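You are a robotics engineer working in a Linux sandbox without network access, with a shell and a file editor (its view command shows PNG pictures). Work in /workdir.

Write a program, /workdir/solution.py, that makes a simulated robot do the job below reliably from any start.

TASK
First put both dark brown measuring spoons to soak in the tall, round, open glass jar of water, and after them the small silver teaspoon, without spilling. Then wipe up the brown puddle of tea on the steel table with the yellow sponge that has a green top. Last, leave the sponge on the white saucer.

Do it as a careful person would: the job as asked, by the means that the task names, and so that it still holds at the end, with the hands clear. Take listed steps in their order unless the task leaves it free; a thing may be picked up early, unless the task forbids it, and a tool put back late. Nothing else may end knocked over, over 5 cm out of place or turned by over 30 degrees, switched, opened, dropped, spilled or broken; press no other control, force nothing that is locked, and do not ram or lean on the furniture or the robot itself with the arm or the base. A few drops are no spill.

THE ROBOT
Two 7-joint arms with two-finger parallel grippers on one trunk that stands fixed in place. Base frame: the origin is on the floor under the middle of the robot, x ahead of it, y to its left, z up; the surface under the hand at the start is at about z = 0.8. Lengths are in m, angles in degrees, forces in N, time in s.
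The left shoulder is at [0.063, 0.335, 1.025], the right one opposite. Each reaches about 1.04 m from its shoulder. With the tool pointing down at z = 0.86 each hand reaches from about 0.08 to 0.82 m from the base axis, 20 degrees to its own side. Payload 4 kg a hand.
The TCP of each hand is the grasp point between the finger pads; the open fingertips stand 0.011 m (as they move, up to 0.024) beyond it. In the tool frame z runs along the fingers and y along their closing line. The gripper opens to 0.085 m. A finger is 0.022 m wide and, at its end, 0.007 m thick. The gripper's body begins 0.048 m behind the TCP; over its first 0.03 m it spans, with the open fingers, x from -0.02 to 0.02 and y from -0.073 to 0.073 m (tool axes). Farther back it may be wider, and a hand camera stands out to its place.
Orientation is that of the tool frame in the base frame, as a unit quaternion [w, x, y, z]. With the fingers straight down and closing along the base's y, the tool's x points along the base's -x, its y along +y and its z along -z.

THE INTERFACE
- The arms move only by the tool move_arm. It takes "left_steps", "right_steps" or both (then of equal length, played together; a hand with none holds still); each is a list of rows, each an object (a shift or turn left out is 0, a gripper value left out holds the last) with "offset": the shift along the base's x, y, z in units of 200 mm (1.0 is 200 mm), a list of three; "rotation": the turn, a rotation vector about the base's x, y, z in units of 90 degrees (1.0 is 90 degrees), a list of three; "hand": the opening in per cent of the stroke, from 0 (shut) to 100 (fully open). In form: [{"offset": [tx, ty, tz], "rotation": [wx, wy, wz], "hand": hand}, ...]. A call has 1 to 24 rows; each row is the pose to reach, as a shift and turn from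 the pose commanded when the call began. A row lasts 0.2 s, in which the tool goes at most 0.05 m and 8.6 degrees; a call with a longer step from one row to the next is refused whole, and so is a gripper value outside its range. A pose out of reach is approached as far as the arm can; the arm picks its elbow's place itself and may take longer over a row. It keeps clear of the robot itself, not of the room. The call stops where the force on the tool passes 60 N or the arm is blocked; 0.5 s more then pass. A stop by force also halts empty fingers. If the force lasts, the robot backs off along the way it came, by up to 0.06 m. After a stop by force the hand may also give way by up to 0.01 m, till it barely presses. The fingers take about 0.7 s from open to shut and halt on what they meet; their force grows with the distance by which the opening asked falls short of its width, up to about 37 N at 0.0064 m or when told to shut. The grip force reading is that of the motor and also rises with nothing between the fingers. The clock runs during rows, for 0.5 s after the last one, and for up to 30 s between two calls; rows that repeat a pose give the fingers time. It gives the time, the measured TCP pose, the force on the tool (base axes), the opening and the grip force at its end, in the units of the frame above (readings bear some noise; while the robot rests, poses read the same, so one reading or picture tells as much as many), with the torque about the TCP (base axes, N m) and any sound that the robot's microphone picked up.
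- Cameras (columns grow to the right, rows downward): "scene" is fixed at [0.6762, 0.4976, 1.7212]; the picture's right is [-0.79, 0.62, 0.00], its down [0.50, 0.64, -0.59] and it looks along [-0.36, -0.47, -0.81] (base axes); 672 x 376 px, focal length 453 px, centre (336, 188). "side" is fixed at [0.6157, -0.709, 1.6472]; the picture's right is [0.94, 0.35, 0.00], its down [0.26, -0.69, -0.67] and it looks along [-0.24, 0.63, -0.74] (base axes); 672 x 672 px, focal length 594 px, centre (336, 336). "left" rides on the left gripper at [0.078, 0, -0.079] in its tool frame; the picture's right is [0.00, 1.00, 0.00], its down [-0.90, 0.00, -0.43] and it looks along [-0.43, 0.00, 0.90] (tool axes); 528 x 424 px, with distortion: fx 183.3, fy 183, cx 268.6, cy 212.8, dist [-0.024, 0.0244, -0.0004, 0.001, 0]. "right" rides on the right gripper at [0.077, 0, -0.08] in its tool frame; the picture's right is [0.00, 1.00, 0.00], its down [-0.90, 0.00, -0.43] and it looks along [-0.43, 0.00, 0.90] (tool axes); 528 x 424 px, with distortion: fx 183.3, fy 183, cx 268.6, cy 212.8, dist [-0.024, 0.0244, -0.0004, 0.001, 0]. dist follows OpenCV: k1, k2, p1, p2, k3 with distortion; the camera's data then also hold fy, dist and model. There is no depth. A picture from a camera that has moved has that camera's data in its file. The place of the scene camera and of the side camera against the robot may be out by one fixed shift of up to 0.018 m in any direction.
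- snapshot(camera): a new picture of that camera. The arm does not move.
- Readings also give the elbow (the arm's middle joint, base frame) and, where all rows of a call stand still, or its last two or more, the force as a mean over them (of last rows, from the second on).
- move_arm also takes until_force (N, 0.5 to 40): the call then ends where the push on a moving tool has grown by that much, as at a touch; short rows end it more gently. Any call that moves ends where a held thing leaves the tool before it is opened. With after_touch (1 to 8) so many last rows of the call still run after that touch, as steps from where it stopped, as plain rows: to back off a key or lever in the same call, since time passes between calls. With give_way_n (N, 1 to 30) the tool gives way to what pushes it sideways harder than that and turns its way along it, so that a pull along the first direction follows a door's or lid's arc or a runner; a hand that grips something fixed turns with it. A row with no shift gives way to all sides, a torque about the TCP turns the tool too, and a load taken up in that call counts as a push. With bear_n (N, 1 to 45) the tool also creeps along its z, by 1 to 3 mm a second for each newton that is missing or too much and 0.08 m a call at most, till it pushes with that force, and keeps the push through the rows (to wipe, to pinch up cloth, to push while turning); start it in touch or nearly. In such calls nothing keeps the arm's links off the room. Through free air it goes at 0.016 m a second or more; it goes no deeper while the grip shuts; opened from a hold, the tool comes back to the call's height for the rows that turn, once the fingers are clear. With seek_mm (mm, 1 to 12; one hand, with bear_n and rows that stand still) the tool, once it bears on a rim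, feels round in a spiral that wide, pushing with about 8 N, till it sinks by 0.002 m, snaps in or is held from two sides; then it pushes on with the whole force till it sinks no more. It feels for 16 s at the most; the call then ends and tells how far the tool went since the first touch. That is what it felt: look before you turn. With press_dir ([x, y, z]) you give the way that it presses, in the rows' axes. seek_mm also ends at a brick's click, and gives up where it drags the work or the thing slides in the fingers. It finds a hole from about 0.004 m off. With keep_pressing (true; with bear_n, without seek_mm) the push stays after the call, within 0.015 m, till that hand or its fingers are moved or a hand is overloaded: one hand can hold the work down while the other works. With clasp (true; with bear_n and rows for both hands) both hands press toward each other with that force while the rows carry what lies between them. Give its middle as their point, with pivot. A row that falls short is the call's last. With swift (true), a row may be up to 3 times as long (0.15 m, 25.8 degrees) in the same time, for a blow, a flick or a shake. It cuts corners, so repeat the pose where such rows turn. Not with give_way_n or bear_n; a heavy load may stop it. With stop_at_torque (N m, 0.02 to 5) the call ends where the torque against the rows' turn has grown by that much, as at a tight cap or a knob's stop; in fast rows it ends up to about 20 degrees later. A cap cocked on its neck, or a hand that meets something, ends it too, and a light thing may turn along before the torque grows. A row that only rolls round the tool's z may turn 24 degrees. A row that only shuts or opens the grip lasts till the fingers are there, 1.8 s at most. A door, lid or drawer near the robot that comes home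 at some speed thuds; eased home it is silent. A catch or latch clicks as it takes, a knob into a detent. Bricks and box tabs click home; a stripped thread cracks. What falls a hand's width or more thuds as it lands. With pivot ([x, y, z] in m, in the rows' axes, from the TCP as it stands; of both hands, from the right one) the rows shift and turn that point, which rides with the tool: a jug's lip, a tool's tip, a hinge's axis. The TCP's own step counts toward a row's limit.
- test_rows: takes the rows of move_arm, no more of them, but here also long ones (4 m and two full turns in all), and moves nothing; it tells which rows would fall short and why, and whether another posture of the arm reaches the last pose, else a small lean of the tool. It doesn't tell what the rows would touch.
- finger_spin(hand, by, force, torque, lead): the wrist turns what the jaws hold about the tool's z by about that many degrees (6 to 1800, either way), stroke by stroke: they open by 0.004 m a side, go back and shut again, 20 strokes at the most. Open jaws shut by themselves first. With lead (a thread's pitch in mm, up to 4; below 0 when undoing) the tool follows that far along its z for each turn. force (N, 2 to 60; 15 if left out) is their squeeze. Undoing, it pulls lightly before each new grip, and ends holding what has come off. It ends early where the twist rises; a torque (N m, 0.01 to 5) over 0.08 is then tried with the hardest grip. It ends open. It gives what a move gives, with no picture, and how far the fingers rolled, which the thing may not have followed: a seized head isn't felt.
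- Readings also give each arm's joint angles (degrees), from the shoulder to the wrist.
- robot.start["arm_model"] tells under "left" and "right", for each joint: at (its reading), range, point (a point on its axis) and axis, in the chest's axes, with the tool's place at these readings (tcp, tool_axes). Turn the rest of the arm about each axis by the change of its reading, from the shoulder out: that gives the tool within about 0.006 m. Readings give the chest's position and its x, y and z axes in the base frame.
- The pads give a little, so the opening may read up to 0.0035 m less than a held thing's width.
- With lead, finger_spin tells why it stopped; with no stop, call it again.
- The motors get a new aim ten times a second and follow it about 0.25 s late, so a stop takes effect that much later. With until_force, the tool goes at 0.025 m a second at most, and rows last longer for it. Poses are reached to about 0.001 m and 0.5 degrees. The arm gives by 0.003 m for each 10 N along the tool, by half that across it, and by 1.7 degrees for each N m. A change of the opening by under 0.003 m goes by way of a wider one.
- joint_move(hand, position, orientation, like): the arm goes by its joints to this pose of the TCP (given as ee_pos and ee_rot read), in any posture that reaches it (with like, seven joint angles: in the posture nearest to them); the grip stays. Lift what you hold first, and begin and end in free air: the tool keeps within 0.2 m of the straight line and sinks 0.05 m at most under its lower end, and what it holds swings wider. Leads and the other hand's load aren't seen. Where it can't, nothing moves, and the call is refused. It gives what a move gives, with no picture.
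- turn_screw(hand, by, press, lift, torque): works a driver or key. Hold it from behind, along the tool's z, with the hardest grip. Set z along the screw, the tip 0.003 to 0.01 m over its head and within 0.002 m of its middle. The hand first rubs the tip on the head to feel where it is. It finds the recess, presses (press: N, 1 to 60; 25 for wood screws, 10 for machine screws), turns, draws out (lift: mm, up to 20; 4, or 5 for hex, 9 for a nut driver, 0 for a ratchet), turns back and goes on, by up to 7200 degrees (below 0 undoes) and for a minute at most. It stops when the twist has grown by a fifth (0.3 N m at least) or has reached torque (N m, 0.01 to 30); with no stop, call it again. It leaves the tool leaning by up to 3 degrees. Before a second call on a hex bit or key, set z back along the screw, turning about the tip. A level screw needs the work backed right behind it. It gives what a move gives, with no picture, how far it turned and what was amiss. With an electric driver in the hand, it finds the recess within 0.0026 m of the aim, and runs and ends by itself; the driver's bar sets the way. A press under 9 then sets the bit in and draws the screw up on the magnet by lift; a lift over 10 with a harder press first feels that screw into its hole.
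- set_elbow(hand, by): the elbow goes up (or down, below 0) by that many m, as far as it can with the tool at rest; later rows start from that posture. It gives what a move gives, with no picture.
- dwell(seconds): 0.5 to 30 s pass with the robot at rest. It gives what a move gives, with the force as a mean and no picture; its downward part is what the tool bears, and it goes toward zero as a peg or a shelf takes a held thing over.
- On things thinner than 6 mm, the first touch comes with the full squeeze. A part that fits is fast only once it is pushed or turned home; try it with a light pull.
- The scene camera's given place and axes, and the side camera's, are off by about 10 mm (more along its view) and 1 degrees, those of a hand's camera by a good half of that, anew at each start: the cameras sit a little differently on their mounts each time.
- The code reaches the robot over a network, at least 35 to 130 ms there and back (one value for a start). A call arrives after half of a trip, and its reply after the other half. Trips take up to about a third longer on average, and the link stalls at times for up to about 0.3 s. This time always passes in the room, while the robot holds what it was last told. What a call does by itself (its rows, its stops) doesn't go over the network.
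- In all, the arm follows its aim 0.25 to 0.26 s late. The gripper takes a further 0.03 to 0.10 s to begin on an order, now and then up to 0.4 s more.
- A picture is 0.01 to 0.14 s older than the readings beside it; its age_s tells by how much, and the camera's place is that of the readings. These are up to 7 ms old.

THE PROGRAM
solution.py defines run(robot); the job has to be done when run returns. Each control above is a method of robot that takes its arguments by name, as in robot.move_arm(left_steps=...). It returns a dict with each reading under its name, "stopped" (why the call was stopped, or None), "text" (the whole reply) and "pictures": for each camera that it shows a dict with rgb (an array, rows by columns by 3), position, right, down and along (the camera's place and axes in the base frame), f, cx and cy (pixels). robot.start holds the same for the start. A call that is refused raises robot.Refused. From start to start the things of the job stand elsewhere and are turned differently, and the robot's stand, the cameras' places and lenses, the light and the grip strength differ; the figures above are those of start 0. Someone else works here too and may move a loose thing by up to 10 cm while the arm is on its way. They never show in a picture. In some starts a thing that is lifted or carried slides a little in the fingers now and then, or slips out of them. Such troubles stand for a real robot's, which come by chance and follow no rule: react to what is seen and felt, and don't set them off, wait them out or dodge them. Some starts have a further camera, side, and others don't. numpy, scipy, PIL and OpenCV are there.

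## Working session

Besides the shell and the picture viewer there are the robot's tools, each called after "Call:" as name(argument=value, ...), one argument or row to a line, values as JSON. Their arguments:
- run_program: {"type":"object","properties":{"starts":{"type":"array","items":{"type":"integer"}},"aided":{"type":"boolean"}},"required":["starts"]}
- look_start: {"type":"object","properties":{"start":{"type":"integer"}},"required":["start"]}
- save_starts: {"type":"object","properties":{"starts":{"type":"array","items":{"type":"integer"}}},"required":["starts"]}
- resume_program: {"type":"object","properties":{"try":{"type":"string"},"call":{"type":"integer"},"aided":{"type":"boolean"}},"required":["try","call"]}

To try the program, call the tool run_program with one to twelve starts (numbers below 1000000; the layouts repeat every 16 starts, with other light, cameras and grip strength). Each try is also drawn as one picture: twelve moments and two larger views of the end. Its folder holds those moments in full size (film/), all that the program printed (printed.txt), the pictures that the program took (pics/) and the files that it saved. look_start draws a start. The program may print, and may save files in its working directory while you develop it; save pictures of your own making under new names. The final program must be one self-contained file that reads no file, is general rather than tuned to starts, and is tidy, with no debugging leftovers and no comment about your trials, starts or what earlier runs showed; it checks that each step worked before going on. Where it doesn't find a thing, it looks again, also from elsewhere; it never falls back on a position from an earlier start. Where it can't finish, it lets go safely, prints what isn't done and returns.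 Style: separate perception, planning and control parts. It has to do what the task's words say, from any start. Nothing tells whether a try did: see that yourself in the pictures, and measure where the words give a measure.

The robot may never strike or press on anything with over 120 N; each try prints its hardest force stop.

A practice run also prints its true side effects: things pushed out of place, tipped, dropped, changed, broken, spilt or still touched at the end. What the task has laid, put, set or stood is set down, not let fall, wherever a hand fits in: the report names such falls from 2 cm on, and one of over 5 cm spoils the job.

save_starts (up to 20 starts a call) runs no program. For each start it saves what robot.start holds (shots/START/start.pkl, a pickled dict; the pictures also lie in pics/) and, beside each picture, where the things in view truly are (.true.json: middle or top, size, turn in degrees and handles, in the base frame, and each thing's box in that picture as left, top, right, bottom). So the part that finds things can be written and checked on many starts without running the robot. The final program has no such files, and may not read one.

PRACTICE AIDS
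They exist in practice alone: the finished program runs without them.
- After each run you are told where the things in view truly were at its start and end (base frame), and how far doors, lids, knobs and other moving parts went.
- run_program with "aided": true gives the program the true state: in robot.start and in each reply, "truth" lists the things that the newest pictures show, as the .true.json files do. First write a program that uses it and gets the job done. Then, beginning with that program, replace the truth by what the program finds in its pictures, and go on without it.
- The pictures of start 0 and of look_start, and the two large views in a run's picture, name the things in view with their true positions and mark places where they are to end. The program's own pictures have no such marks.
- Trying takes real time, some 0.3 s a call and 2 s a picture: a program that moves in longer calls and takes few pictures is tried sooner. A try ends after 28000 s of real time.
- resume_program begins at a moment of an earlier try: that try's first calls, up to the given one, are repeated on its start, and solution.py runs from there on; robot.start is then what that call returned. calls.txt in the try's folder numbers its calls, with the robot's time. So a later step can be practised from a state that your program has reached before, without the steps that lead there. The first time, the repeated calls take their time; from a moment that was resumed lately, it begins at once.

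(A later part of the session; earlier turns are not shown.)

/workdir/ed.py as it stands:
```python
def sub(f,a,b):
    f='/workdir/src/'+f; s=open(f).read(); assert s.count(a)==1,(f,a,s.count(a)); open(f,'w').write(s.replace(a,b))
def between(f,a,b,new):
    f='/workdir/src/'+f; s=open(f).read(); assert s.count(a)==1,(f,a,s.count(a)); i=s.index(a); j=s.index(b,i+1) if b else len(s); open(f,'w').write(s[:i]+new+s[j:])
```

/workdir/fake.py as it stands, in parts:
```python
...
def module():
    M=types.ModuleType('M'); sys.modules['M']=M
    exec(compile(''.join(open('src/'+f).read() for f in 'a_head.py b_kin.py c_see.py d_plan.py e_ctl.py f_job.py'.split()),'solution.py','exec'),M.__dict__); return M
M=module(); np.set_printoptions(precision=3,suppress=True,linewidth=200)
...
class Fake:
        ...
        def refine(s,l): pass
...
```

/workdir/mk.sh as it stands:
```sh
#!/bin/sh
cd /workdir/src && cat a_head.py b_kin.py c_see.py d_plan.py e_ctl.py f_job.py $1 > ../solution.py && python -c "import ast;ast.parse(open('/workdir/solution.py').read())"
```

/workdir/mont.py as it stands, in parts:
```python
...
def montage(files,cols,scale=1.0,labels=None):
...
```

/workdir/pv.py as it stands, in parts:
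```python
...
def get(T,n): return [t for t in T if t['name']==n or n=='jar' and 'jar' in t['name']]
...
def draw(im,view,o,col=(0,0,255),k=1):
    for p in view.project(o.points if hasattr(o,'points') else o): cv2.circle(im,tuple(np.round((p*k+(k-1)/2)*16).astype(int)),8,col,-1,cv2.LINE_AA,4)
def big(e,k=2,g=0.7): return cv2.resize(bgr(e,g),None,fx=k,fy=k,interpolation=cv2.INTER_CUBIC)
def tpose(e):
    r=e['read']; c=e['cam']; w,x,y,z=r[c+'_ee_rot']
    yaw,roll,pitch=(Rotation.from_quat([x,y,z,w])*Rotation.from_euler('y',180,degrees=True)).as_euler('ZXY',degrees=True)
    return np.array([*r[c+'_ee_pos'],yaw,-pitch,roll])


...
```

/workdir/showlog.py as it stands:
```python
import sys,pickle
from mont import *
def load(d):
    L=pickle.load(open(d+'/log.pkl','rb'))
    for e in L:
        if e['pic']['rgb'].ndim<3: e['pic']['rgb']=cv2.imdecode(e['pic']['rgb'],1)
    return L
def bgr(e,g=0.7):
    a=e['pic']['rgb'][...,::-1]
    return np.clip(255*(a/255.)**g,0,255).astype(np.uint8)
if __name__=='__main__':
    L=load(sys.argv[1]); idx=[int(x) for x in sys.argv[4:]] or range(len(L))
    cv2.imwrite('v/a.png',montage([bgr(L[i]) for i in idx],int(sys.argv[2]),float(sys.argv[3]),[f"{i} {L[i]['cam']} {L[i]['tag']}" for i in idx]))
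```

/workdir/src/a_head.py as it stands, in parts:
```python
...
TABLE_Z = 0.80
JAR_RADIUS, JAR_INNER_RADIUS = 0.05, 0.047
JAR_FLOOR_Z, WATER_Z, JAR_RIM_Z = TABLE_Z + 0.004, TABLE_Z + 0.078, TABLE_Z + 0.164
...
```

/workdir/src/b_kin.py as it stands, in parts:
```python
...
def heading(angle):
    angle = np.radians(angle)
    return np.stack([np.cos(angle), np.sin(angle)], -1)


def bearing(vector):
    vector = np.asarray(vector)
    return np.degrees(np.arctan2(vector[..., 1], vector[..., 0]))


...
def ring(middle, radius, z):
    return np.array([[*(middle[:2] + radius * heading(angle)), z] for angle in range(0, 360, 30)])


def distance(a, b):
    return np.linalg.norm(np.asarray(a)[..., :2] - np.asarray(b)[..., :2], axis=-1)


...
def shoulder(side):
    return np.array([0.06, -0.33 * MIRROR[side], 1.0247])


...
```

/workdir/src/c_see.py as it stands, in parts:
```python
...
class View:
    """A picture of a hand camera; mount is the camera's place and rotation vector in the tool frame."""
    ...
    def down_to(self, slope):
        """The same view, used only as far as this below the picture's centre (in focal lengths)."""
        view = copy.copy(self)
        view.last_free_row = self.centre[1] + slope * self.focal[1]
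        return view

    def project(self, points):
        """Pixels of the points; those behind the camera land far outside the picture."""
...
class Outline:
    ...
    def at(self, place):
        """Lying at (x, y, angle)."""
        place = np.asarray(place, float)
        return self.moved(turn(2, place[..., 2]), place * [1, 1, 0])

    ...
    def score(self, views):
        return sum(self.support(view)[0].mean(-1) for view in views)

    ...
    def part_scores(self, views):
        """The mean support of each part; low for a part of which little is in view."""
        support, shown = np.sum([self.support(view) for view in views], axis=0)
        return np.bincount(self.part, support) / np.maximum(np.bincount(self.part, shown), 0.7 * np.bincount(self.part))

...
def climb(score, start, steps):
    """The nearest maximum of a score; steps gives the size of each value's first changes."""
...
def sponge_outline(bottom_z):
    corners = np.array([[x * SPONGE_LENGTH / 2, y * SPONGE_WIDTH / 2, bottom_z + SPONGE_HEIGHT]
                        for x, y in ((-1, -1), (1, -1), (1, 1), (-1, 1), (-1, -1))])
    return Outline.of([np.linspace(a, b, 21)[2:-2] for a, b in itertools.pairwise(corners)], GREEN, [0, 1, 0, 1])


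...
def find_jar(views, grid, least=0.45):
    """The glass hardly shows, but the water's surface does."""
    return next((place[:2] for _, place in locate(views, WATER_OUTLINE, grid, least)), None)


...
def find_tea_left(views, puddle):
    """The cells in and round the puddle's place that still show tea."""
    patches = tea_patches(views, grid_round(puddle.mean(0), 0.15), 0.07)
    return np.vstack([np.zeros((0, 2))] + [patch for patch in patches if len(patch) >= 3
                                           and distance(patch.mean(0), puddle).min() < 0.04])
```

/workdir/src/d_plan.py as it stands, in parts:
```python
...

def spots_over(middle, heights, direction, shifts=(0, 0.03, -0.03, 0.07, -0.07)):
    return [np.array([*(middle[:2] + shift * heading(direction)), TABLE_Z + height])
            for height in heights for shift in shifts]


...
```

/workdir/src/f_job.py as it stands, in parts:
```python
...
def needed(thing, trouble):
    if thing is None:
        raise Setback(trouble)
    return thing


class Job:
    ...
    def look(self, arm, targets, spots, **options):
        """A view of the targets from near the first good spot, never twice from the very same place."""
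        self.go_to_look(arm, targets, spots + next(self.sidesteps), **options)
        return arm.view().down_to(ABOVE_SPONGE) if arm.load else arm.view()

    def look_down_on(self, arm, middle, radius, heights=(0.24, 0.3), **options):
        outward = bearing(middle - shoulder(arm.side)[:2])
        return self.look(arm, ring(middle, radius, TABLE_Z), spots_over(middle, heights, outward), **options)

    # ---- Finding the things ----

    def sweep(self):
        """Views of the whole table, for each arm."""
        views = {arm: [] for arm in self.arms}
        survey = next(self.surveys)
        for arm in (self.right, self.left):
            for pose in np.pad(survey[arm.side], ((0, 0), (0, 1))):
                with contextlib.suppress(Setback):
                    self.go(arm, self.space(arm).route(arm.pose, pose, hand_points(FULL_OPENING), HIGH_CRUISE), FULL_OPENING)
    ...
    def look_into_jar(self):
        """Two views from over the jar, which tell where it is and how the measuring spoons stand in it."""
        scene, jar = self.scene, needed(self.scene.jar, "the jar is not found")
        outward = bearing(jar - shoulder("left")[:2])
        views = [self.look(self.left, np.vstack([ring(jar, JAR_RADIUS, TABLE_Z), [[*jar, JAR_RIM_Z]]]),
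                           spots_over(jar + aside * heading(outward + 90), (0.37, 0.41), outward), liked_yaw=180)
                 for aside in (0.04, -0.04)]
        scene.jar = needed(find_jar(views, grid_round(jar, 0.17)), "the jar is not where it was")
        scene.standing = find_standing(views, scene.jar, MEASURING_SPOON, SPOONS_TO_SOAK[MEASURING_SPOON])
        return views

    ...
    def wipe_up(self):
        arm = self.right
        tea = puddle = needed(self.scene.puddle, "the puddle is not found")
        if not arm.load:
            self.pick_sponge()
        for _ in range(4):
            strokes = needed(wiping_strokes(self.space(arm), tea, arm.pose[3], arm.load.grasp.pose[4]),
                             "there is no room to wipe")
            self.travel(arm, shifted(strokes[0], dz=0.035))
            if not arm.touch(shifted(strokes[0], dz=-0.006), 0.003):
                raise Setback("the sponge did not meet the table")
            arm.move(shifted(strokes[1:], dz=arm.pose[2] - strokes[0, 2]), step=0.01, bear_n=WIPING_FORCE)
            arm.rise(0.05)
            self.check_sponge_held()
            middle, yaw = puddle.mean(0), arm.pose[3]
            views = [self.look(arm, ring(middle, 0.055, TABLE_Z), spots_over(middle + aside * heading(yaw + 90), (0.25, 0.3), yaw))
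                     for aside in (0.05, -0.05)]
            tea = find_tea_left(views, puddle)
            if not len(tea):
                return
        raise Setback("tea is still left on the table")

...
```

```bash
cd /workdir && python - <<'E'
from ed import *
between('f_job.py','''            middle, yaw = puddle.mean(0)''','''            if not len(tea)''','''            tea = find_tea_left(self.look_from_both_sides(arm, ring(puddle.mean(0), 0.05, TABLE_Z), (0.25, 0.3)), puddle)
''')
between('f_job.py','''        outward = bearing(jar - shoulder("left")[:2])''','''        scene.jar = needed(find_jar(views''','''        targets = np.vstack([ring(jar, JAR_RADIUS, TABLE_Z), [[*jar, JAR_RIM_Z]]])
        views = self.look_from_both_sides(self.left, targets, (0.37, 0.41), liked_yaw=180)
''')
sub('f_job.py','''    # ---- Finding the things ----
''','''    def look_from_both_sides(self, arm, targets, heights, **options):
        """Two views, from a little to the left and to the right of the targets."""
        middle = targets[:, :2].mean(0)
        outward = bearing(middle - shoulder(arm.side)[:2])
        return [self.look(arm, targets, spots_over(middle + aside * heading(outward + 90), heights, outward), **options)
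                for aside in (0.045, -0.045)]

    # ---- Finding the things ----
''')
sub('d_plan.py','''def spots_over(middle, heights, direction, shifts=(0, 0.03, -0.03, 0.07, -0.07)):
    return [np.array([*(middle[:2] + shift * heading(direction)), TABLE_Z + height])
            for height in heights for shift in shifts]''','''def spots_over(middle, heights, direction):
    return [np.array([*(middle[:2] + shift * heading(direction)), TABLE_Z + height])
            for shifts in ((0, 0.03, -0.03, 0.07, -0.07), (-0.11, -0.15)) for height in heights for shift in shifts]''')
E
./mk.sh x_spy.py && python fake.py | cut -c1-150 | grep -v -E "^  (dip|wind)" | paste - - | head -40; python fake.py 4 | tail -42 | head -30
```

```text
== 0 t 228 cpu 7	  The job is done.
== 1 t 227 cpu 9	  The job is done.
== 2 t 245 cpu 7	  The job is done.
== 3 t 236 cpu 7	  The job is done.
== 4 t 218 cpu 7	  The job is done.
== 5 t 236 cpu 6	  The job is done.
== 6 t 237 cpu 7	  The job is done.
== 7 t 234 cpu 6	  The job is done.
== 8 t 234 cpu 7	  The job is done.
== 9 t 234 cpu 7	  The job is done.
== 10 t 220 cpu 7	  The job is done.
== 11 t 222 cpu 7	  The job is done.
== 12 t 220 cpu 7	  The job is done.
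== 13 t 230 cpu 7	  The job is done.
== 14 t 227 cpu 7	  The job is done.
== 15 t 233 cpu 7	  The job is done.
 134.3 l 19 [   0.49     0.214    1.08  -126.71     0.      -0.   ] [ 15.  18.   0.  78.  -0.  84. -68.] go
 138.6 l 19 [  0.583   0.031   1.098 -80.     78.936  -0.   ] [ -0.  35.   0.  98. -88.  75. -48.] go
 141.1 r 10 [  0.474  -0.123   1.12  165.     -0.      0.   ] [ 27.  21.   0.  67.  -0.  92. -42.] go
 144.4 l 14 [  0.583   0.031   1.042 -80.     78.936   0.   ] [ -0.  40.   0. 101. -91.  75. -40.] dip_spoon
 147.7 l 14 [  0.583   0.031   0.985 -80.     78.936  -0.   ] [ -0.  47.   0. 102. -93.  75. -32.] dip_spoon
 148.4 l 1 [  0.583   0.031   0.985 -80.     78.936  -0.   ] [ -0.  47.   0. 102. -93.  75. -32.] soak
 150.5 l 8 [  0.583   0.031   1.065 -80.     78.936  -0.   ] [ -0.  38.   0. 100. -90.  75. -43.] rise
 153.0 r 10 [  0.45  -0.42   1.13 165.    -0.     0.  ] [-13.  12.   0.  78.  -0.  91.  -2.] go
 155.9 l 12 [   0.56     0.056    1.084 -117.379   19.925    0.   ] [ 18.  39.   0.  47. -20.  97. -83.] go
 158.8 l 12 [   0.538    0.08     1.09  -180.       0.       0.   ] [ 28.  32.   0.  54.  -0.  94. -28.] go
 160.1 l 4 [   0.514    0.013    1.09  -180.       0.       0.   ] [ 35.  35.   0.  50.  -0.  95. -35.] go
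 163.2 l 13 [   0.45    0.42    1.13 -180.      0.      0.  ] [-13.  12.   0.  78.   0.  91.  13.] go
 167.3 r 18 [  0.308   0.083   0.96  165.     -0.      0.   ] [ 59.  28.   0.  86.  -0.  66. -74.] go
 169.6 r 9 [   0.393    0.058    0.873 -143.13     0.       0.   ] [ 49.  37.   0.  88.  -0.  55. -12.] go
 172.5 r 12 [   0.393    0.058    0.828 -143.13     0.       0.   ] [ 49.  41.   0.  90.  -0.  49. -12.] pick_sponge
 173.2 r 1 [   0.393    0.058    0.828 -143.13     0.       0.   ] [ 49.  41.   0.  90.  -0.  49. -12.] persist
 174.7 r 5 [   0.393    0.058    0.868 -143.13     0.       0.   ] [ 49.  37.   0.  88.  -0.  55. -12.] rise
 177.6 r 12 [  0.495  -0.196   0.887 167.354   2.826  -0.   ] [ 16.  31.   0.  96.  -2.  56. -28.] go
 180.5 r 12 [  0.71   -0.063   0.863 135.      0.      0.   ] [ 22.  67.   0.  25.  -0.  87. -67.] go
 184.2 r 16 [  0.71   -0.063   0.825 135.      0.      0.   ] [ 22.  68.   0.  30.  -0.  82. -67.] wipe_up
 187.3 r 13 [  0.701  -0.054   0.825 135.      0.      0.   ] [ 23.  67.   0.  33.  -0.  80. -68.] wipe_up
 190.4 r 13 [  0.71   -0.063   0.825 135.     -0.      0.   ] [ 22.  68.   0.  30.  -0.  82. -67.] wipe_up
 192.1 r 6 [  0.71   -0.062   0.875 135.     -0.      0.   ] [ 22.  67.   0.  23.  -0.  90. -67.] rise
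 195.8 r 16 [   0.581   -0.095    0.97  -150.       0.       0.   ] [24. 39.  0. 64.  0. 77.  6.] go
 197.7 r 7 [   0.671   -0.173    0.97  -120.      -0.      -0.   ] [14. 49.  0. 45. -0. 86. 46.] go
 200.8 r 13 [   0.378   -0.283    0.99  -120.       0.      -0.   ] [  8.   6.   0. 112.   0.  63.  52.] go
 202.9 r 8 [   0.456   -0.202    0.883 -120.      -0.       0.   ] [ 18.  26.   0. 106.  -0.  48.  42.] go
 206.0 r 13 [   0.456   -0.202    0.853 -120.       0.       0.   ] [ 18.  29.   0. 108.   0.  43.  42.] set_down
 209.1 r 13 [   0.456   -0.202    0.826 -120.      -0.      -0.   ] [ 18.  32.   0. 110.  -0.  38.  42.] set_down
 210.2 r 3 [   0.456   -0.202    0.827 -120.      -0.      -0.   ] [ 18.  32.   0. 110.  -0.  38.  42.] set_down
```

Call:
run_program(
  starts=[2,4,7,11],
  aided=true,
)

```text
start 2: the program ran to its end; ended at 852 s after 415 calls; force stops 0; side effects: none; picture: runs/012_start2/film.png
truly, at the start (base frame, m): measuring spoon middle [0.422, 0.199, 0.803], turned 0.0 degrees; glass storage jar middle [0.726, 0.331, 0.882], turned -95.0 degrees; measuring spoon middle [0.419, 0.128, 0.803], turned 0.0 degrees; teaspoon middle [0.416, 0.455, 0.807], turned -89.0 degrees; sponge middle [0.348, -0.073, 0.816]; saucer middle [0.375, -0.381, 0.81], turned -90.0 degrees
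truly, at the end (base frame, m): measuring spoon middle [0.733, 0.325, 0.886], turned 144.0 degrees; glass storage jar middle [0.726, 0.331, 0.882], turned -95.0 degrees; measuring spoon middle [0.76, 0.339, 0.895], turned 158.0 degrees; teaspoon middle [0.742, 0.324, 0.868], turned -145.0 degrees; sponge middle [0.375, -0.381, 0.827]; saucer middle [0.375, -0.381, 0.81], turned -90.0 degrees; soaking tub middle [0.457, 0.705, 0.847], turned -89.0 degrees; rock sugar tub middle [0.7, -0.56, 0.835], turned -87.0 degrees
truly, parts that move: front handle of the herb box turns from 0 (shut) to 95 (open) degrees: 0 at the start, 0 to 0 on the way, 0 at the end; front handle of the second large storage box turns from 0 (shut) to 95 (open) degrees: 0 at the start, 0 to 0 on the way, 0 at the end; front handle of the first large storage box turns from 0 (shut) to 95 (open) degrees: 0 at the start, 0 to 0 on the way, 0 at the end
Setback: the left arm did not arrive: what it held slipped out.
Setback: the fingers don't get round the sponge.
Setback: the fingers don't get round the sponge.
Setback: the fingers don't get round the sponge.
Setback: the fingers don't get round the sponge.
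Setback: the fingers don't get round the sponge.
Setback: the fingers don't get round the sponge.
Setback: the fingers don't get round the sponge.
Setback: the fingers don't get round the sponge.
Not done: wipe up the tea.
t 852.2

start 4: the program ran to its end; ended at 317 s after 144 calls; force stops 0; side effects: none; picture: runs/012_start4/film.png
truly, at the start (base frame, m): measuring spoon middle [0.473, 0.249, 0.803], turned 0.0 degrees; glass storage jar middle [0.6, 0.05, 0.882], turned 64.0 degrees; measuring spoon middle [0.47, 0.178, 0.803], turned 0.0 degrees; teaspoon middle [0.423, 0.37, 0.807], turned -13.0 degrees; sponge middle [0.393, 0.058, 0.816]; saucer middle [0.456, -0.202, 0.81], turned 23.0 degrees
truly, at the end (base frame, m): measuring spoon middle [0.599, 0.039, 0.886], turned 107.0 degrees; glass storage jar middle [0.6, 0.05, 0.882], turned 64.0 degrees; measuring spoon middle [0.607, 0.059, 0.895], turned -38.0 degrees; teaspoon middle [0.607, 0.039, 0.866], turned 73.0 degrees; sponge middle [0.457, -0.202, 0.827]; saucer middle [0.456, -0.202, 0.81], turned 23.0 degrees; rock sugar tub middle [0.75, -0.51, 0.835], turned -87.0 degrees; soaking tub middle [0.507, 0.755, 0.847], turned -89.0 degrees
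truly, parts that move: front handle of the herb box turns from 0 (shut) to 95 (open) degrees: 0 at the start, 0 to 0 on the way, 0 at the end
The job is done.
t 316.9

start 7: the program ran to its end; ended at 333 s after 147 calls; force stops 0; side effects: none; picture: runs/012_start7/film.png
truly, at the start (base frame, m): measuring spoon middle [0.473, 0.149, 0.803], turned 0.0 degrees; glass storage jar middle [0.805, 0.2, 0.882], turned 140.0 degrees; measuring spoon middle [0.47, 0.078, 0.803], turned 0.0 degrees; teaspoon middle [0.458, 0.314, 0.807], turned 134.0 degrees; sponge middle [0.432, -0.153, 0.816]; saucer middle [0.521, -0.435, 0.81], turned -1.0 degrees
truly, at the end (base frame, m): measuring spoon middle [0.818, 0.199, 0.886], turned 147.0 degrees; glass storage jar middle [0.805, 0.2, 0.882], turned 140.0 degrees; measuring spoon middle [0.811, 0.172, 0.891], turned 151.0 degrees; teaspoon middle [0.815, 0.185, 0.868], turned 60.0 degrees; sponge middle [0.52, -0.435, 0.827]; saucer middle [0.521, -0.435, 0.81], turned -1.0 degrees; soaking tub middle [0.507, 0.655, 0.847], turned -89.0 degrees
truly, parts that move: front handle of the herb box turns from 0 (shut) to 95 (open) degrees: 0 at the start, 0 to 0 on the way, 0 at the end
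The job is done.
t 333.4

start 11: the program ran to its end; ended at 377 s after 179 calls; force stops 0; side effects: none; picture: runs/012_start11/film.png
truly, at the start (base frame, m): measuring spoon middle [0.423, 0.149, 0.803], turned 0.0 degrees; glass storage jar middle [0.677, -0.038, 0.882], turned 152.0 degrees; measuring spoon middle [0.42, 0.078, 0.803], turned 0.0 degrees; teaspoon middle [0.4, 0.24, 0.807], turned 9.0 degrees; sponge middle [0.485, -0.171, 0.816]; saucer middle [0.65, -0.336, 0.81], turned 162.0 degrees
truly, at the end (base frame, m): measuring spoon middle [0.683, -0.045, 0.888], turned 106.0 degrees; glass storage jar middle [0.677, -0.038, 0.882], turned 152.0 degrees; measuring spoon middle [0.687, -0.032, 0.891], turned -155.0 degrees; teaspoon middle [0.667, -0.045, 0.861], turned 130.0 degrees; sponge middle [0.649, -0.336, 0.827]; saucer middle [0.65, -0.336, 0.81], turned 162.0 degrees; soaking tub middle [0.457, 0.655, 0.847], turned -89.0 degrees; rock sugar tub middle [0.7, -0.61, 0.835], turned -87.0 degrees
truly, parts that move: front handle of the herb box turns from 0 (shut) to 95 (open) degrees: 0 at the start, 0 to 0 on the way, 0 at the end; front handle of the second large storage box turns from 0 (shut) to 95 (open) degrees: 0 at the start, 0 to 0 on the way, 0 at the end; front handle of the first large storage box turns from 0 (shut) to 95 (open) degrees: 0 at the start, 0 to 0 on the way, 0 at the end
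Setback: the fingers don't get round the sponge.
The job is done.
t 376.5
```

```bash
cd /workdir; grep -E "pick_sponge|still_there|find_sponge|sponge_grasp|SETBACK" runs/012_start11/dbg.txt | sed -n '/pick_sponge/,$p' | cut -c1-210 | head -32; grep -E "pick_sponge|still_there|find_sponge|sponge_grasp|SETBACK" runs/012_start2/dbg.txt | sed -n '/pick_sponge/,$p' | cut -c1-210 | head -12
```

```text
   258.7 pick_sponge    r 11   p[0.413, -0.1623, 0.9618] q[22, 16, -4, 104, 2, 60, -42] F[-0.1, -0.4, -0.2] w0.0855 g0.1  
  pic 38 right pick_sponge
    find_sponge Sponge(middle=array([ 0.4856, -0.1718]), angle=np.float64(0.44268599227424554), bottom_z=0.81) (0.4s)
    sponge_grasp Grasp(pose=array([ 0.4856, -0.1718, 0.828 , -179.5573, 0. , 0. ]), opening=0.085) (0.0s)
   260.8 pick_sponge    r  5   p[0.4872, -0.1725, 0.8714] q[16, 32, -6, 99, 4, 50, -24] F[0.3, 0.4, -0.1] w0.0855 g0.1  
  pic 39 right pick_sponge
    still_there False (0.1s)
   262.3 pick_sponge    r  4   p[0.4846, -0.1712, 0.8878] q[16, 29, -6, 99, 4, 51, -23] F[0.1, 0.1, -0.2] w0.0855 g0.1  
   263.9 pick_sponge    r  5   p[0.4137, -0.1607, 0.96] q[19, 17, -8, 103, 3, 60, -28] F[-0.2, 0.0, -0.3] w0.0855 g0.1  
  pic 40 right pick_sponge
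    find_sponge Sponge(middle=array([ 0.4849, -0.1704]), angle=np.float64(0.4648203138221003), bottom_z=0.81) (0.6s)
    sponge_grasp Grasp(pose=array([ 0.4849, -0.1704, 0.828 , -179.5352, 0. , 0. ]), opening=0.085) (0.0s)
   266.3 pick_sponge    r  5   p[0.4851, -0.1696, 0.8737] q[16, 31, -6, 99, 4, 50, -24] F[-0.4, 0.4, 0.4] w0.0855 g0.1  
  pic 41 right pick_sponge
    still_there False (0.1s)
   267.7 pick_sponge    r  3   p[0.4849, -0.1715, 0.8878] q[16, 30, -6, 99, 4, 52, -24] F[-0.4, -0.8, -0.9] w0.0855 g0.1  
   269.3 pick_sponge    r  5   p[0.3976, -0.1738, 0.9591] q[18, 14, -8, 107, 2, 58, -27] F[0.6, 0.2, 0.6] w0.0855 g0.0  
  pic 42 right pick_sponge
    find_sponge Sponge(middle=array([ 0.4846, -0.1711]), angle=np.float64(0.6060411594052715), bottom_z=0.81) (0.5s)
    sponge_grasp Grasp(pose=array([ 0.4846, -0.1711, 0.828 , -179.394 , 0. , 0. ]), opening=0.085) (0.0s)
   271.8 pick_sponge    r  6   p[0.4827, -0.1724, 0.8742] q[16, 31, -6, 100, 4, 50, -23] F[-0.1, 0.0, 0.2] w0.0855 g0.1  
  pic 43 right pick_sponge
    still_there False (0.1s)
   273.1 pick_sponge    r  3   p[0.4846, -0.1708, 0.888] q[16, 30, -6, 99, 4, 52, -23] F[0.3, -0.2, 0.3] w0.0855 g0.0  
SETBACK the fingers don't get round the sponge
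    find_sponge Sponge(middle=array([ 0.4855, -0.1715]), angle=np.float64(0.470854806571287), bottom_z=0.8) (5.1s)
   314.9 pick_sponge    r 10   p[0.4315, -0.2111, 0.9595] q[18, 17, 1, 104, 0, 60, 13] F[-0.2, 0.1, 0.4] w0.0855 g0.2  
  pic 51 right pick_sponge
    find_sponge Sponge(middle=array([ 0.4859, -0.1713]), angle=np.float64(0.4891516913529532), bottom_z=0.81) (0.5s)
    sponge_grasp Grasp(pose=array([ 0.4859, -0.1713, 0.828 , -179.5108, 0. , 0. ]), opening=0.085) (0.0s)
   317.3 pick_sponge    r  6   p[0.4848, -0.1729, 0.8726] q[26, 30, 9, 100, -6, 49, -14] F[0.0, -0.8, 0.2] w0.0855 g0.1  
  pic 52 right pick_sponge
   336.9 pick_sponge    r 13   p[0.2881, -0.1247, 0.9604] q[29, 7, -14, 117, 2, 57, -14] F[-0.1, 0.2, -0.1] w0.0851 g0.1  
  pic 45 right pick_sponge
    find_sponge Sponge(middle=array([ 0.3494, -0.0731]), angle=np.float64(129.8636384242906), bottom_z=0.81) (0.6s)
    sponge_grasp Grasp(pose=array([ 0.3494, -0.0731, 0.828 , -230.1364, 0. , 0. ]), opening=0.085) (0.1s)
   340.9 pick_sponge    r 13   p[0.3497, -0.0729, 0.873] q[45, 24, 4, 112, -2, 44, -89] F[0.1, -0.3, 0.1] w0.0851 g0.0  
  pic 46 right pick_sponge
    still_there False (0.1s)
   342.6 pick_sponge    r  4   p[0.3495, -0.0733, 0.888] q[44, 22, 4, 112, -2, 46, -89] F[-0.4, 0.7, -0.5] w0.0851 g0.0  
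   344.2 pick_sponge    r  5   p[0.2993, -0.0079, 0.9607] q[54, 18, 2, 102, -1, 60, -98] F[0.4, 0.5, -0.9] w0.0851 g0.1  
  pic 47 right pick_sponge
    find_sponge Sponge(middle=array([ 0.3493, -0.0729]), angle=np.float64(130.4361282936993), bottom_z=0.81) (0.5s)
    sponge_grasp Grasp(pose=array([ 0.3493, -0.0729, 0.828 , -229.5639, 0. , 0. ]), opening=0.085) (0.1s)
```

View /workdir/runs/012_start4/film.png

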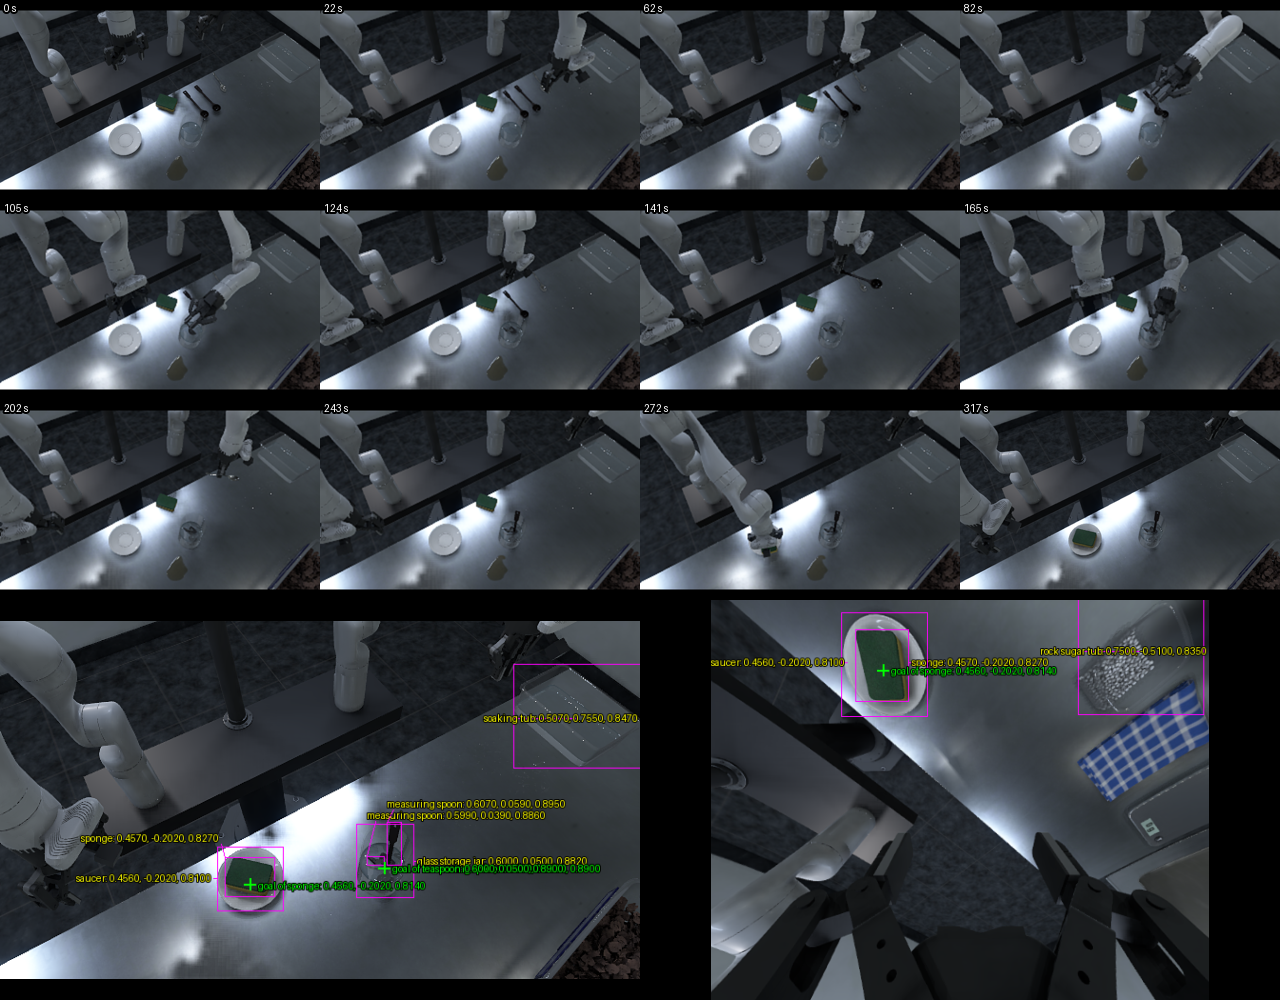

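```bash
cd /workdir && cat >> pv.py <<'E'
def lview(L,i):
    e=L[i]; return View(e['pic'],tpose(e),e['mount'][e['cam']])
E
cat > t4.py <<'E'
exec(open('pv.py').read())
ims=[];lab=[]
for n in (2,4,7,11):
    L=load(f'runs/012_start{n}'); k=0
    for i,e in enumerate(L):
        if e['tag'] in('pick_sponge','check_sponge_on_saucer') and (k<2 or e['tag']!='pick_sponge'):
            k+=1; v=lview(L,i).down_to(0.4); t=get(e['truth'],'sponge')[0]
            c=np.array(t['corners'])[:,:2]; ed=max([c[1]-c[0],c[2]-c[1]],key=np.linalg.norm); p=np.array([*t['centre'][:2],bearing(ed)]); bz=t['centre'][2]-0.016
            out=[]
            for dz in (0,0.003,0.006,0.01):
                o=sponge_outline(bz+dz); q=refine([v],o,p); out.append(f'{o.at(q).part_scores([v]).min():.2f}/{1000*distance(p,q):.1f}')
            print(n,i,e['tag'],round(v.position[2],3),t['centre'],t.get('size'),out)
            if n in(2,11):
                im=big(e,2); draw(im,v,sponge_outline(bz).at(p),k=2); u=(v.project(np.array([*p[:2],bz+0.03]))*2).astype(int); u=np.clip(u,200,[856,648]); ims.append(im[u[1]-200:u[1]+200,u[0]-200:u[0]+200]); lab.append(f'{n} {i}')
cv2.imwrite('v/a.png',montage(ims,3,1,lab))
E
python t4.py
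```

```text
2 45 pick_sponge 1.045 [0.348, -0.073, 0.816] None ['0.50/1.7', '0.67/1.4', '0.80/1.4', '0.89/1.3']
2 46 pick_sponge 0.958 [0.348, -0.073, 0.816] None ['0.48/3.6', '0.64/3.8', '0.87/5.2', '0.89/7.5']
2 147 check_sponge_on_saucer 1.044 [0.375, -0.381, 0.827] None ['0.64/1.6', '0.77/1.4', '0.87/1.3', '0.93/1.5']
4 34 pick_sponge 1.046 [0.393, 0.058, 0.816] None ['0.60/0.9', '0.71/0.7', '0.80/0.4', '0.87/0.5']
4 35 pick_sponge 0.957 [0.393, 0.058, 0.816] None ['0.51/3.7', '0.70/3.7', '0.82/5.0', '0.86/6.8']
4 46 check_sponge_on_saucer 1.045 [0.457, -0.202, 0.827] None ['0.72/0.6', '0.83/0.4', '0.89/0.1', '0.84/0.4']
7 36 pick_sponge 1.031 [0.432, -0.153, 0.816] None ['0.55/0.6', '0.69/0.5', '0.79/0.3', '0.87/0.2']
7 37 pick_sponge 0.944 [0.432, -0.153, 0.816] None ['0.62/3.3', '0.69/4.2', '0.69/5.0', '0.66/6.0']
7 48 check_sponge_on_saucer 1.031 [0.52, -0.435, 0.827] None ['0.72/1.4', '0.84/1.1', '0.89/0.5', '0.77/0.3']
11 38 pick_sponge 1.044 [0.485, -0.171, 0.816] None ['0.63/1.5', '0.73/1.3', '0.81/1.1', '0.88/1.0']
11 39 pick_sponge 0.953 [0.485, -0.171, 0.816] None ['0.55/3.2', '0.85/3.8', '0.93/5.2', '0.71/7.1']
11 59 check_sponge_on_saucer 1.042 [0.649, -0.336, 0.827] None ['0.70/0.6', '0.82/0.2', '0.89/0.2', '0.87/0.8']
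```

View /workdir/v/a.png

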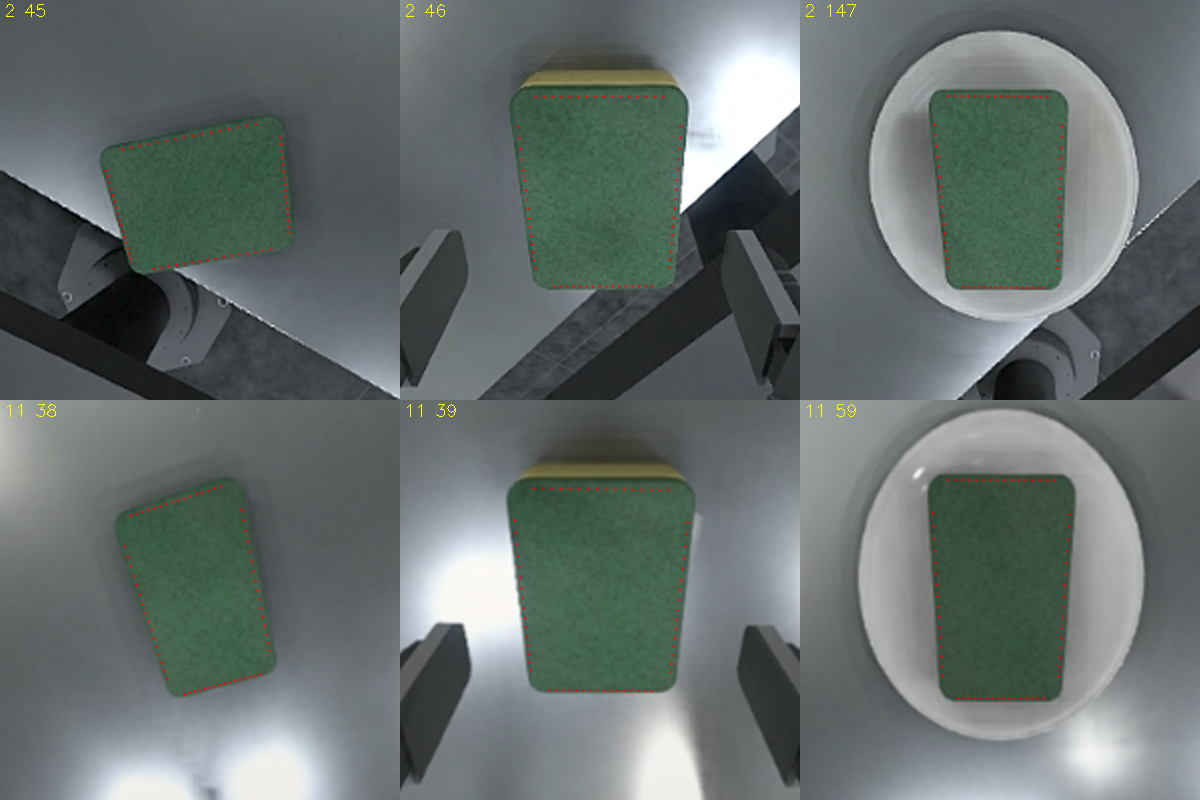

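```bash
cd /workdir && cat > t4.py <<'E'
exec(open('pv.py').read())
D=[]
for n in (2,4,7,11):
    L=load(f'runs/012_start{n}'); k=0
    for i,e in enumerate(L):
        if e['tag'] in('pick_sponge','check_sponge_on_saucer') and (k<2 or e['tag']!='pick_sponge'):
            k+=1; v=lview(L,i).down_to(0.4); t=get(e['truth'],'sponge')[0]
            c=np.array(t['corners'])[:,:2]; ed=max([c[1]-c[0],c[2]-c[1]],key=np.linalg.norm); D.append((v,np.array([*t['centre'][:2],bearing(ed)]),t['centre'][2]-0.016))
def sc(x):
    global SPONGE_LENGTH,SPONGE_WIDTH,SPONGE_HEIGHT
    SPONGE_LENGTH,SPONGE_WIDTH,SPONGE_HEIGHT=x
    return np.mean([sponge_outline(bz).at(p).score([v]) for v,p,bz in D])
x=climb(sc,[0.092,0.062,0.031],[0.002]*3); print(x*1000,sc(x))
for x in ([0.094,0.063,0.03],[0.094,0.063,0.032],[0.093,0.063,0.029]):
    sc(x); print(x,[f'{sponge_outline(bz).at(q).part_scores([v]).min():.2f}/{1000*distance(p,q):.1f}' for v,p,bz in D for q in [refine([v],sponge_outline(bz),p)]])
E
python t4.py; for s in 4 7 11; do echo == $s; grep -E "find_tea|wipe_up|sponge_in|find_standing|find_hold|set_down|leave_|find_saucer" runs/012_start$s/dbg.txt | cut -c1-170 | sed 's/  */ /g' | grep -v "pic " | tail -n +2 | head -$([ $s = 4 ] && echo 40 || echo 0); done
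```

```text
[95.335 64.919 29.635] 0.8762950958159638
[0.094, 0.063, 0.03] ['0.86/1.0', '0.74/0.6', '0.90/0.6', '0.85/0.4', '0.75/0.5', '0.91/0.4', '0.83/0.5', '0.69/0.8', '0.90/0.8', '0.85/1.0', '0.89/0.7', '0.90/0.3']
[0.094, 0.063, 0.032] ['0.89/1.0', '0.87/1.6', '0.93/0.8', '0.88/0.2', '0.82/1.5', '0.90/0.2', '0.86/0.3', '0.69/1.3', '0.87/0.7', '0.88/0.9', '0.93/1.3', '0.90/0.2']
[0.093, 0.063, 0.029] ['0.81/1.1', '0.54/1.3', '0.88/1.0', '0.83/0.6', '0.65/0.7', '0.90/0.5', '0.81/0.7', '0.69/1.0', '0.89/1.3', '0.84/1.2', '0.67/0.3', '0.89/0.6']
== 4
 find_hold hold bowl[0.1458 0.0016 0.0002] end[-0.0239 -0.0002 0.0203] ang 96.8 (1.7s)
 find_hold hold bowl[0.146 0.0016 0.0007] end[-0.0238 -0.0002 0.0196] ang 96.3 (1.7s)
 find_standing [[[-0.013 0.027 0.84 ] [ 0.004 -0.044 0.9935]]] (2.2s)
 find_hold hold bowl[ 0.1444 -0.0017 0.0019] end[-0.0255 0.0001 0.0203] ang 96.2 (1.7s)
 find_standing [[[-0.013 0.027 0.84 ] [ 0.004 -0.044 0.9935]], [[ 0.027 0.011 0.824] [ 0.016 -0.036 0.987]]] (2.4s)
 find_hold hold bowl[ 0.0598 -0.0002 0.0152] end[-0.057 0.0001 0.0236] ang 94.1 (1.8s)
 find_standing [[[-0.013 0.027 0.84 ] [ 0.008 -0.044 0.993]], [[ 0.031 0.007 0.824 ] [ 0.012 -0.012 0.9919]]] (2.1s)
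 find_standing [] (1.2s)
 sponge_in_fingers True (0.0s)
 272.4 wipe_up r 12 p[0.4955, -0.1982, 0.8859] q[9, 32, -9, 96, 3, 55, -40] F[0.1, 0.6, 0.5] w0.0485 g5.5 
 275.5 wipe_up r 12 p[0.7163, -0.0748, 0.8628] q[22, 69, 4, 22, -4, 90, -80] F[0.9, 0.6, 0.5] w0.0485 g5.1 
 278.9 wipe_up r 16 U p[0.7171, -0.0759, 0.8326] q[22, 69, 4, 27, -4, 84, -80] F[-1.2, -0.7, 2.1] w0.0485 g6.1 stopped in row 14 (right hand): the force on the t
 282.5 wipe_up r 15 B p[0.6967, -0.0449, 0.8275] q[25, 67, 4, 33, -4, 80, -83] F[-2.3, -1.9, 5.5] w0.0489 g6.8 
 286.1 wipe_up r 15 B p[0.7159, -0.075, 0.8274] q[22, 68, 5, 30, -4, 82, -80] F[-2.0, -1.0, 5.8] w0.0489 g7.4 
 287.9 wipe_up r 6 p[0.7176, -0.0739, 0.8739] q[22, 67, 5, 23, -4, 89, -80] F[-0.6, 0.7, 0.3] w0.048 g5.2 
 sponge_in_fingers True (0.0s)
 find_tea_left [] (0.0s)
 297.9 leave_sponge_o r 11 p[0.412, -0.2476, 1.0091] q[5, 18, -18, 94, 10, 80, 20] F[-0.8, 0.5, 0.3] w0.048 g5.3 
 find_saucer [ 0.4568 -0.2024] (0.3s)
 300.6 leave_sponge_o r 7 p[0.4586, -0.2017, 0.8806] q[4, 28, -19, 105, 12, 49, 16] F[-0.2, -1.1, -0.2] w0.048 g5.6 
 303.9 set_down r 12 U p[0.457, -0.2023, 0.8533] q[5, 30, -18, 108, 13, 44, 15] F[-0.1, 0.4, -0.1] w0.048 g5.7 
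 305.9 set_down r 12 U p[0.457, -0.2018, 0.8404] q[5, 32, -18, 108, 14, 42, 14] F[0.0, 0.5, 1.2] w0.048 g6.0 stopped in row 7 (right hand): the force on the tool 
 307.1 set_down r 3 p[0.4571, -0.2017, 0.8416] q[5, 32, -18, 108, 14, 42, 14] F[0.5, 0.2, 1.3] w0.048 g5.8 
 308.4 set_down r 1 p[0.4572, -0.2017, 0.8417] q[5, 32, -18, 108, 14, 42, 14] F[-0.2, 0.0, -0.6] w0.0852 g0.1 
 310.4 set_down r 7 p[0.4569, -0.2025, 0.9021] q[3, 26, -20, 104, 11, 52, 17] F[0.4, -0.1, -0.3] w0.0852 g0.0 
 find_saucer [ 0.4575 -0.2029] (0.3s)
== 7
== 11
```

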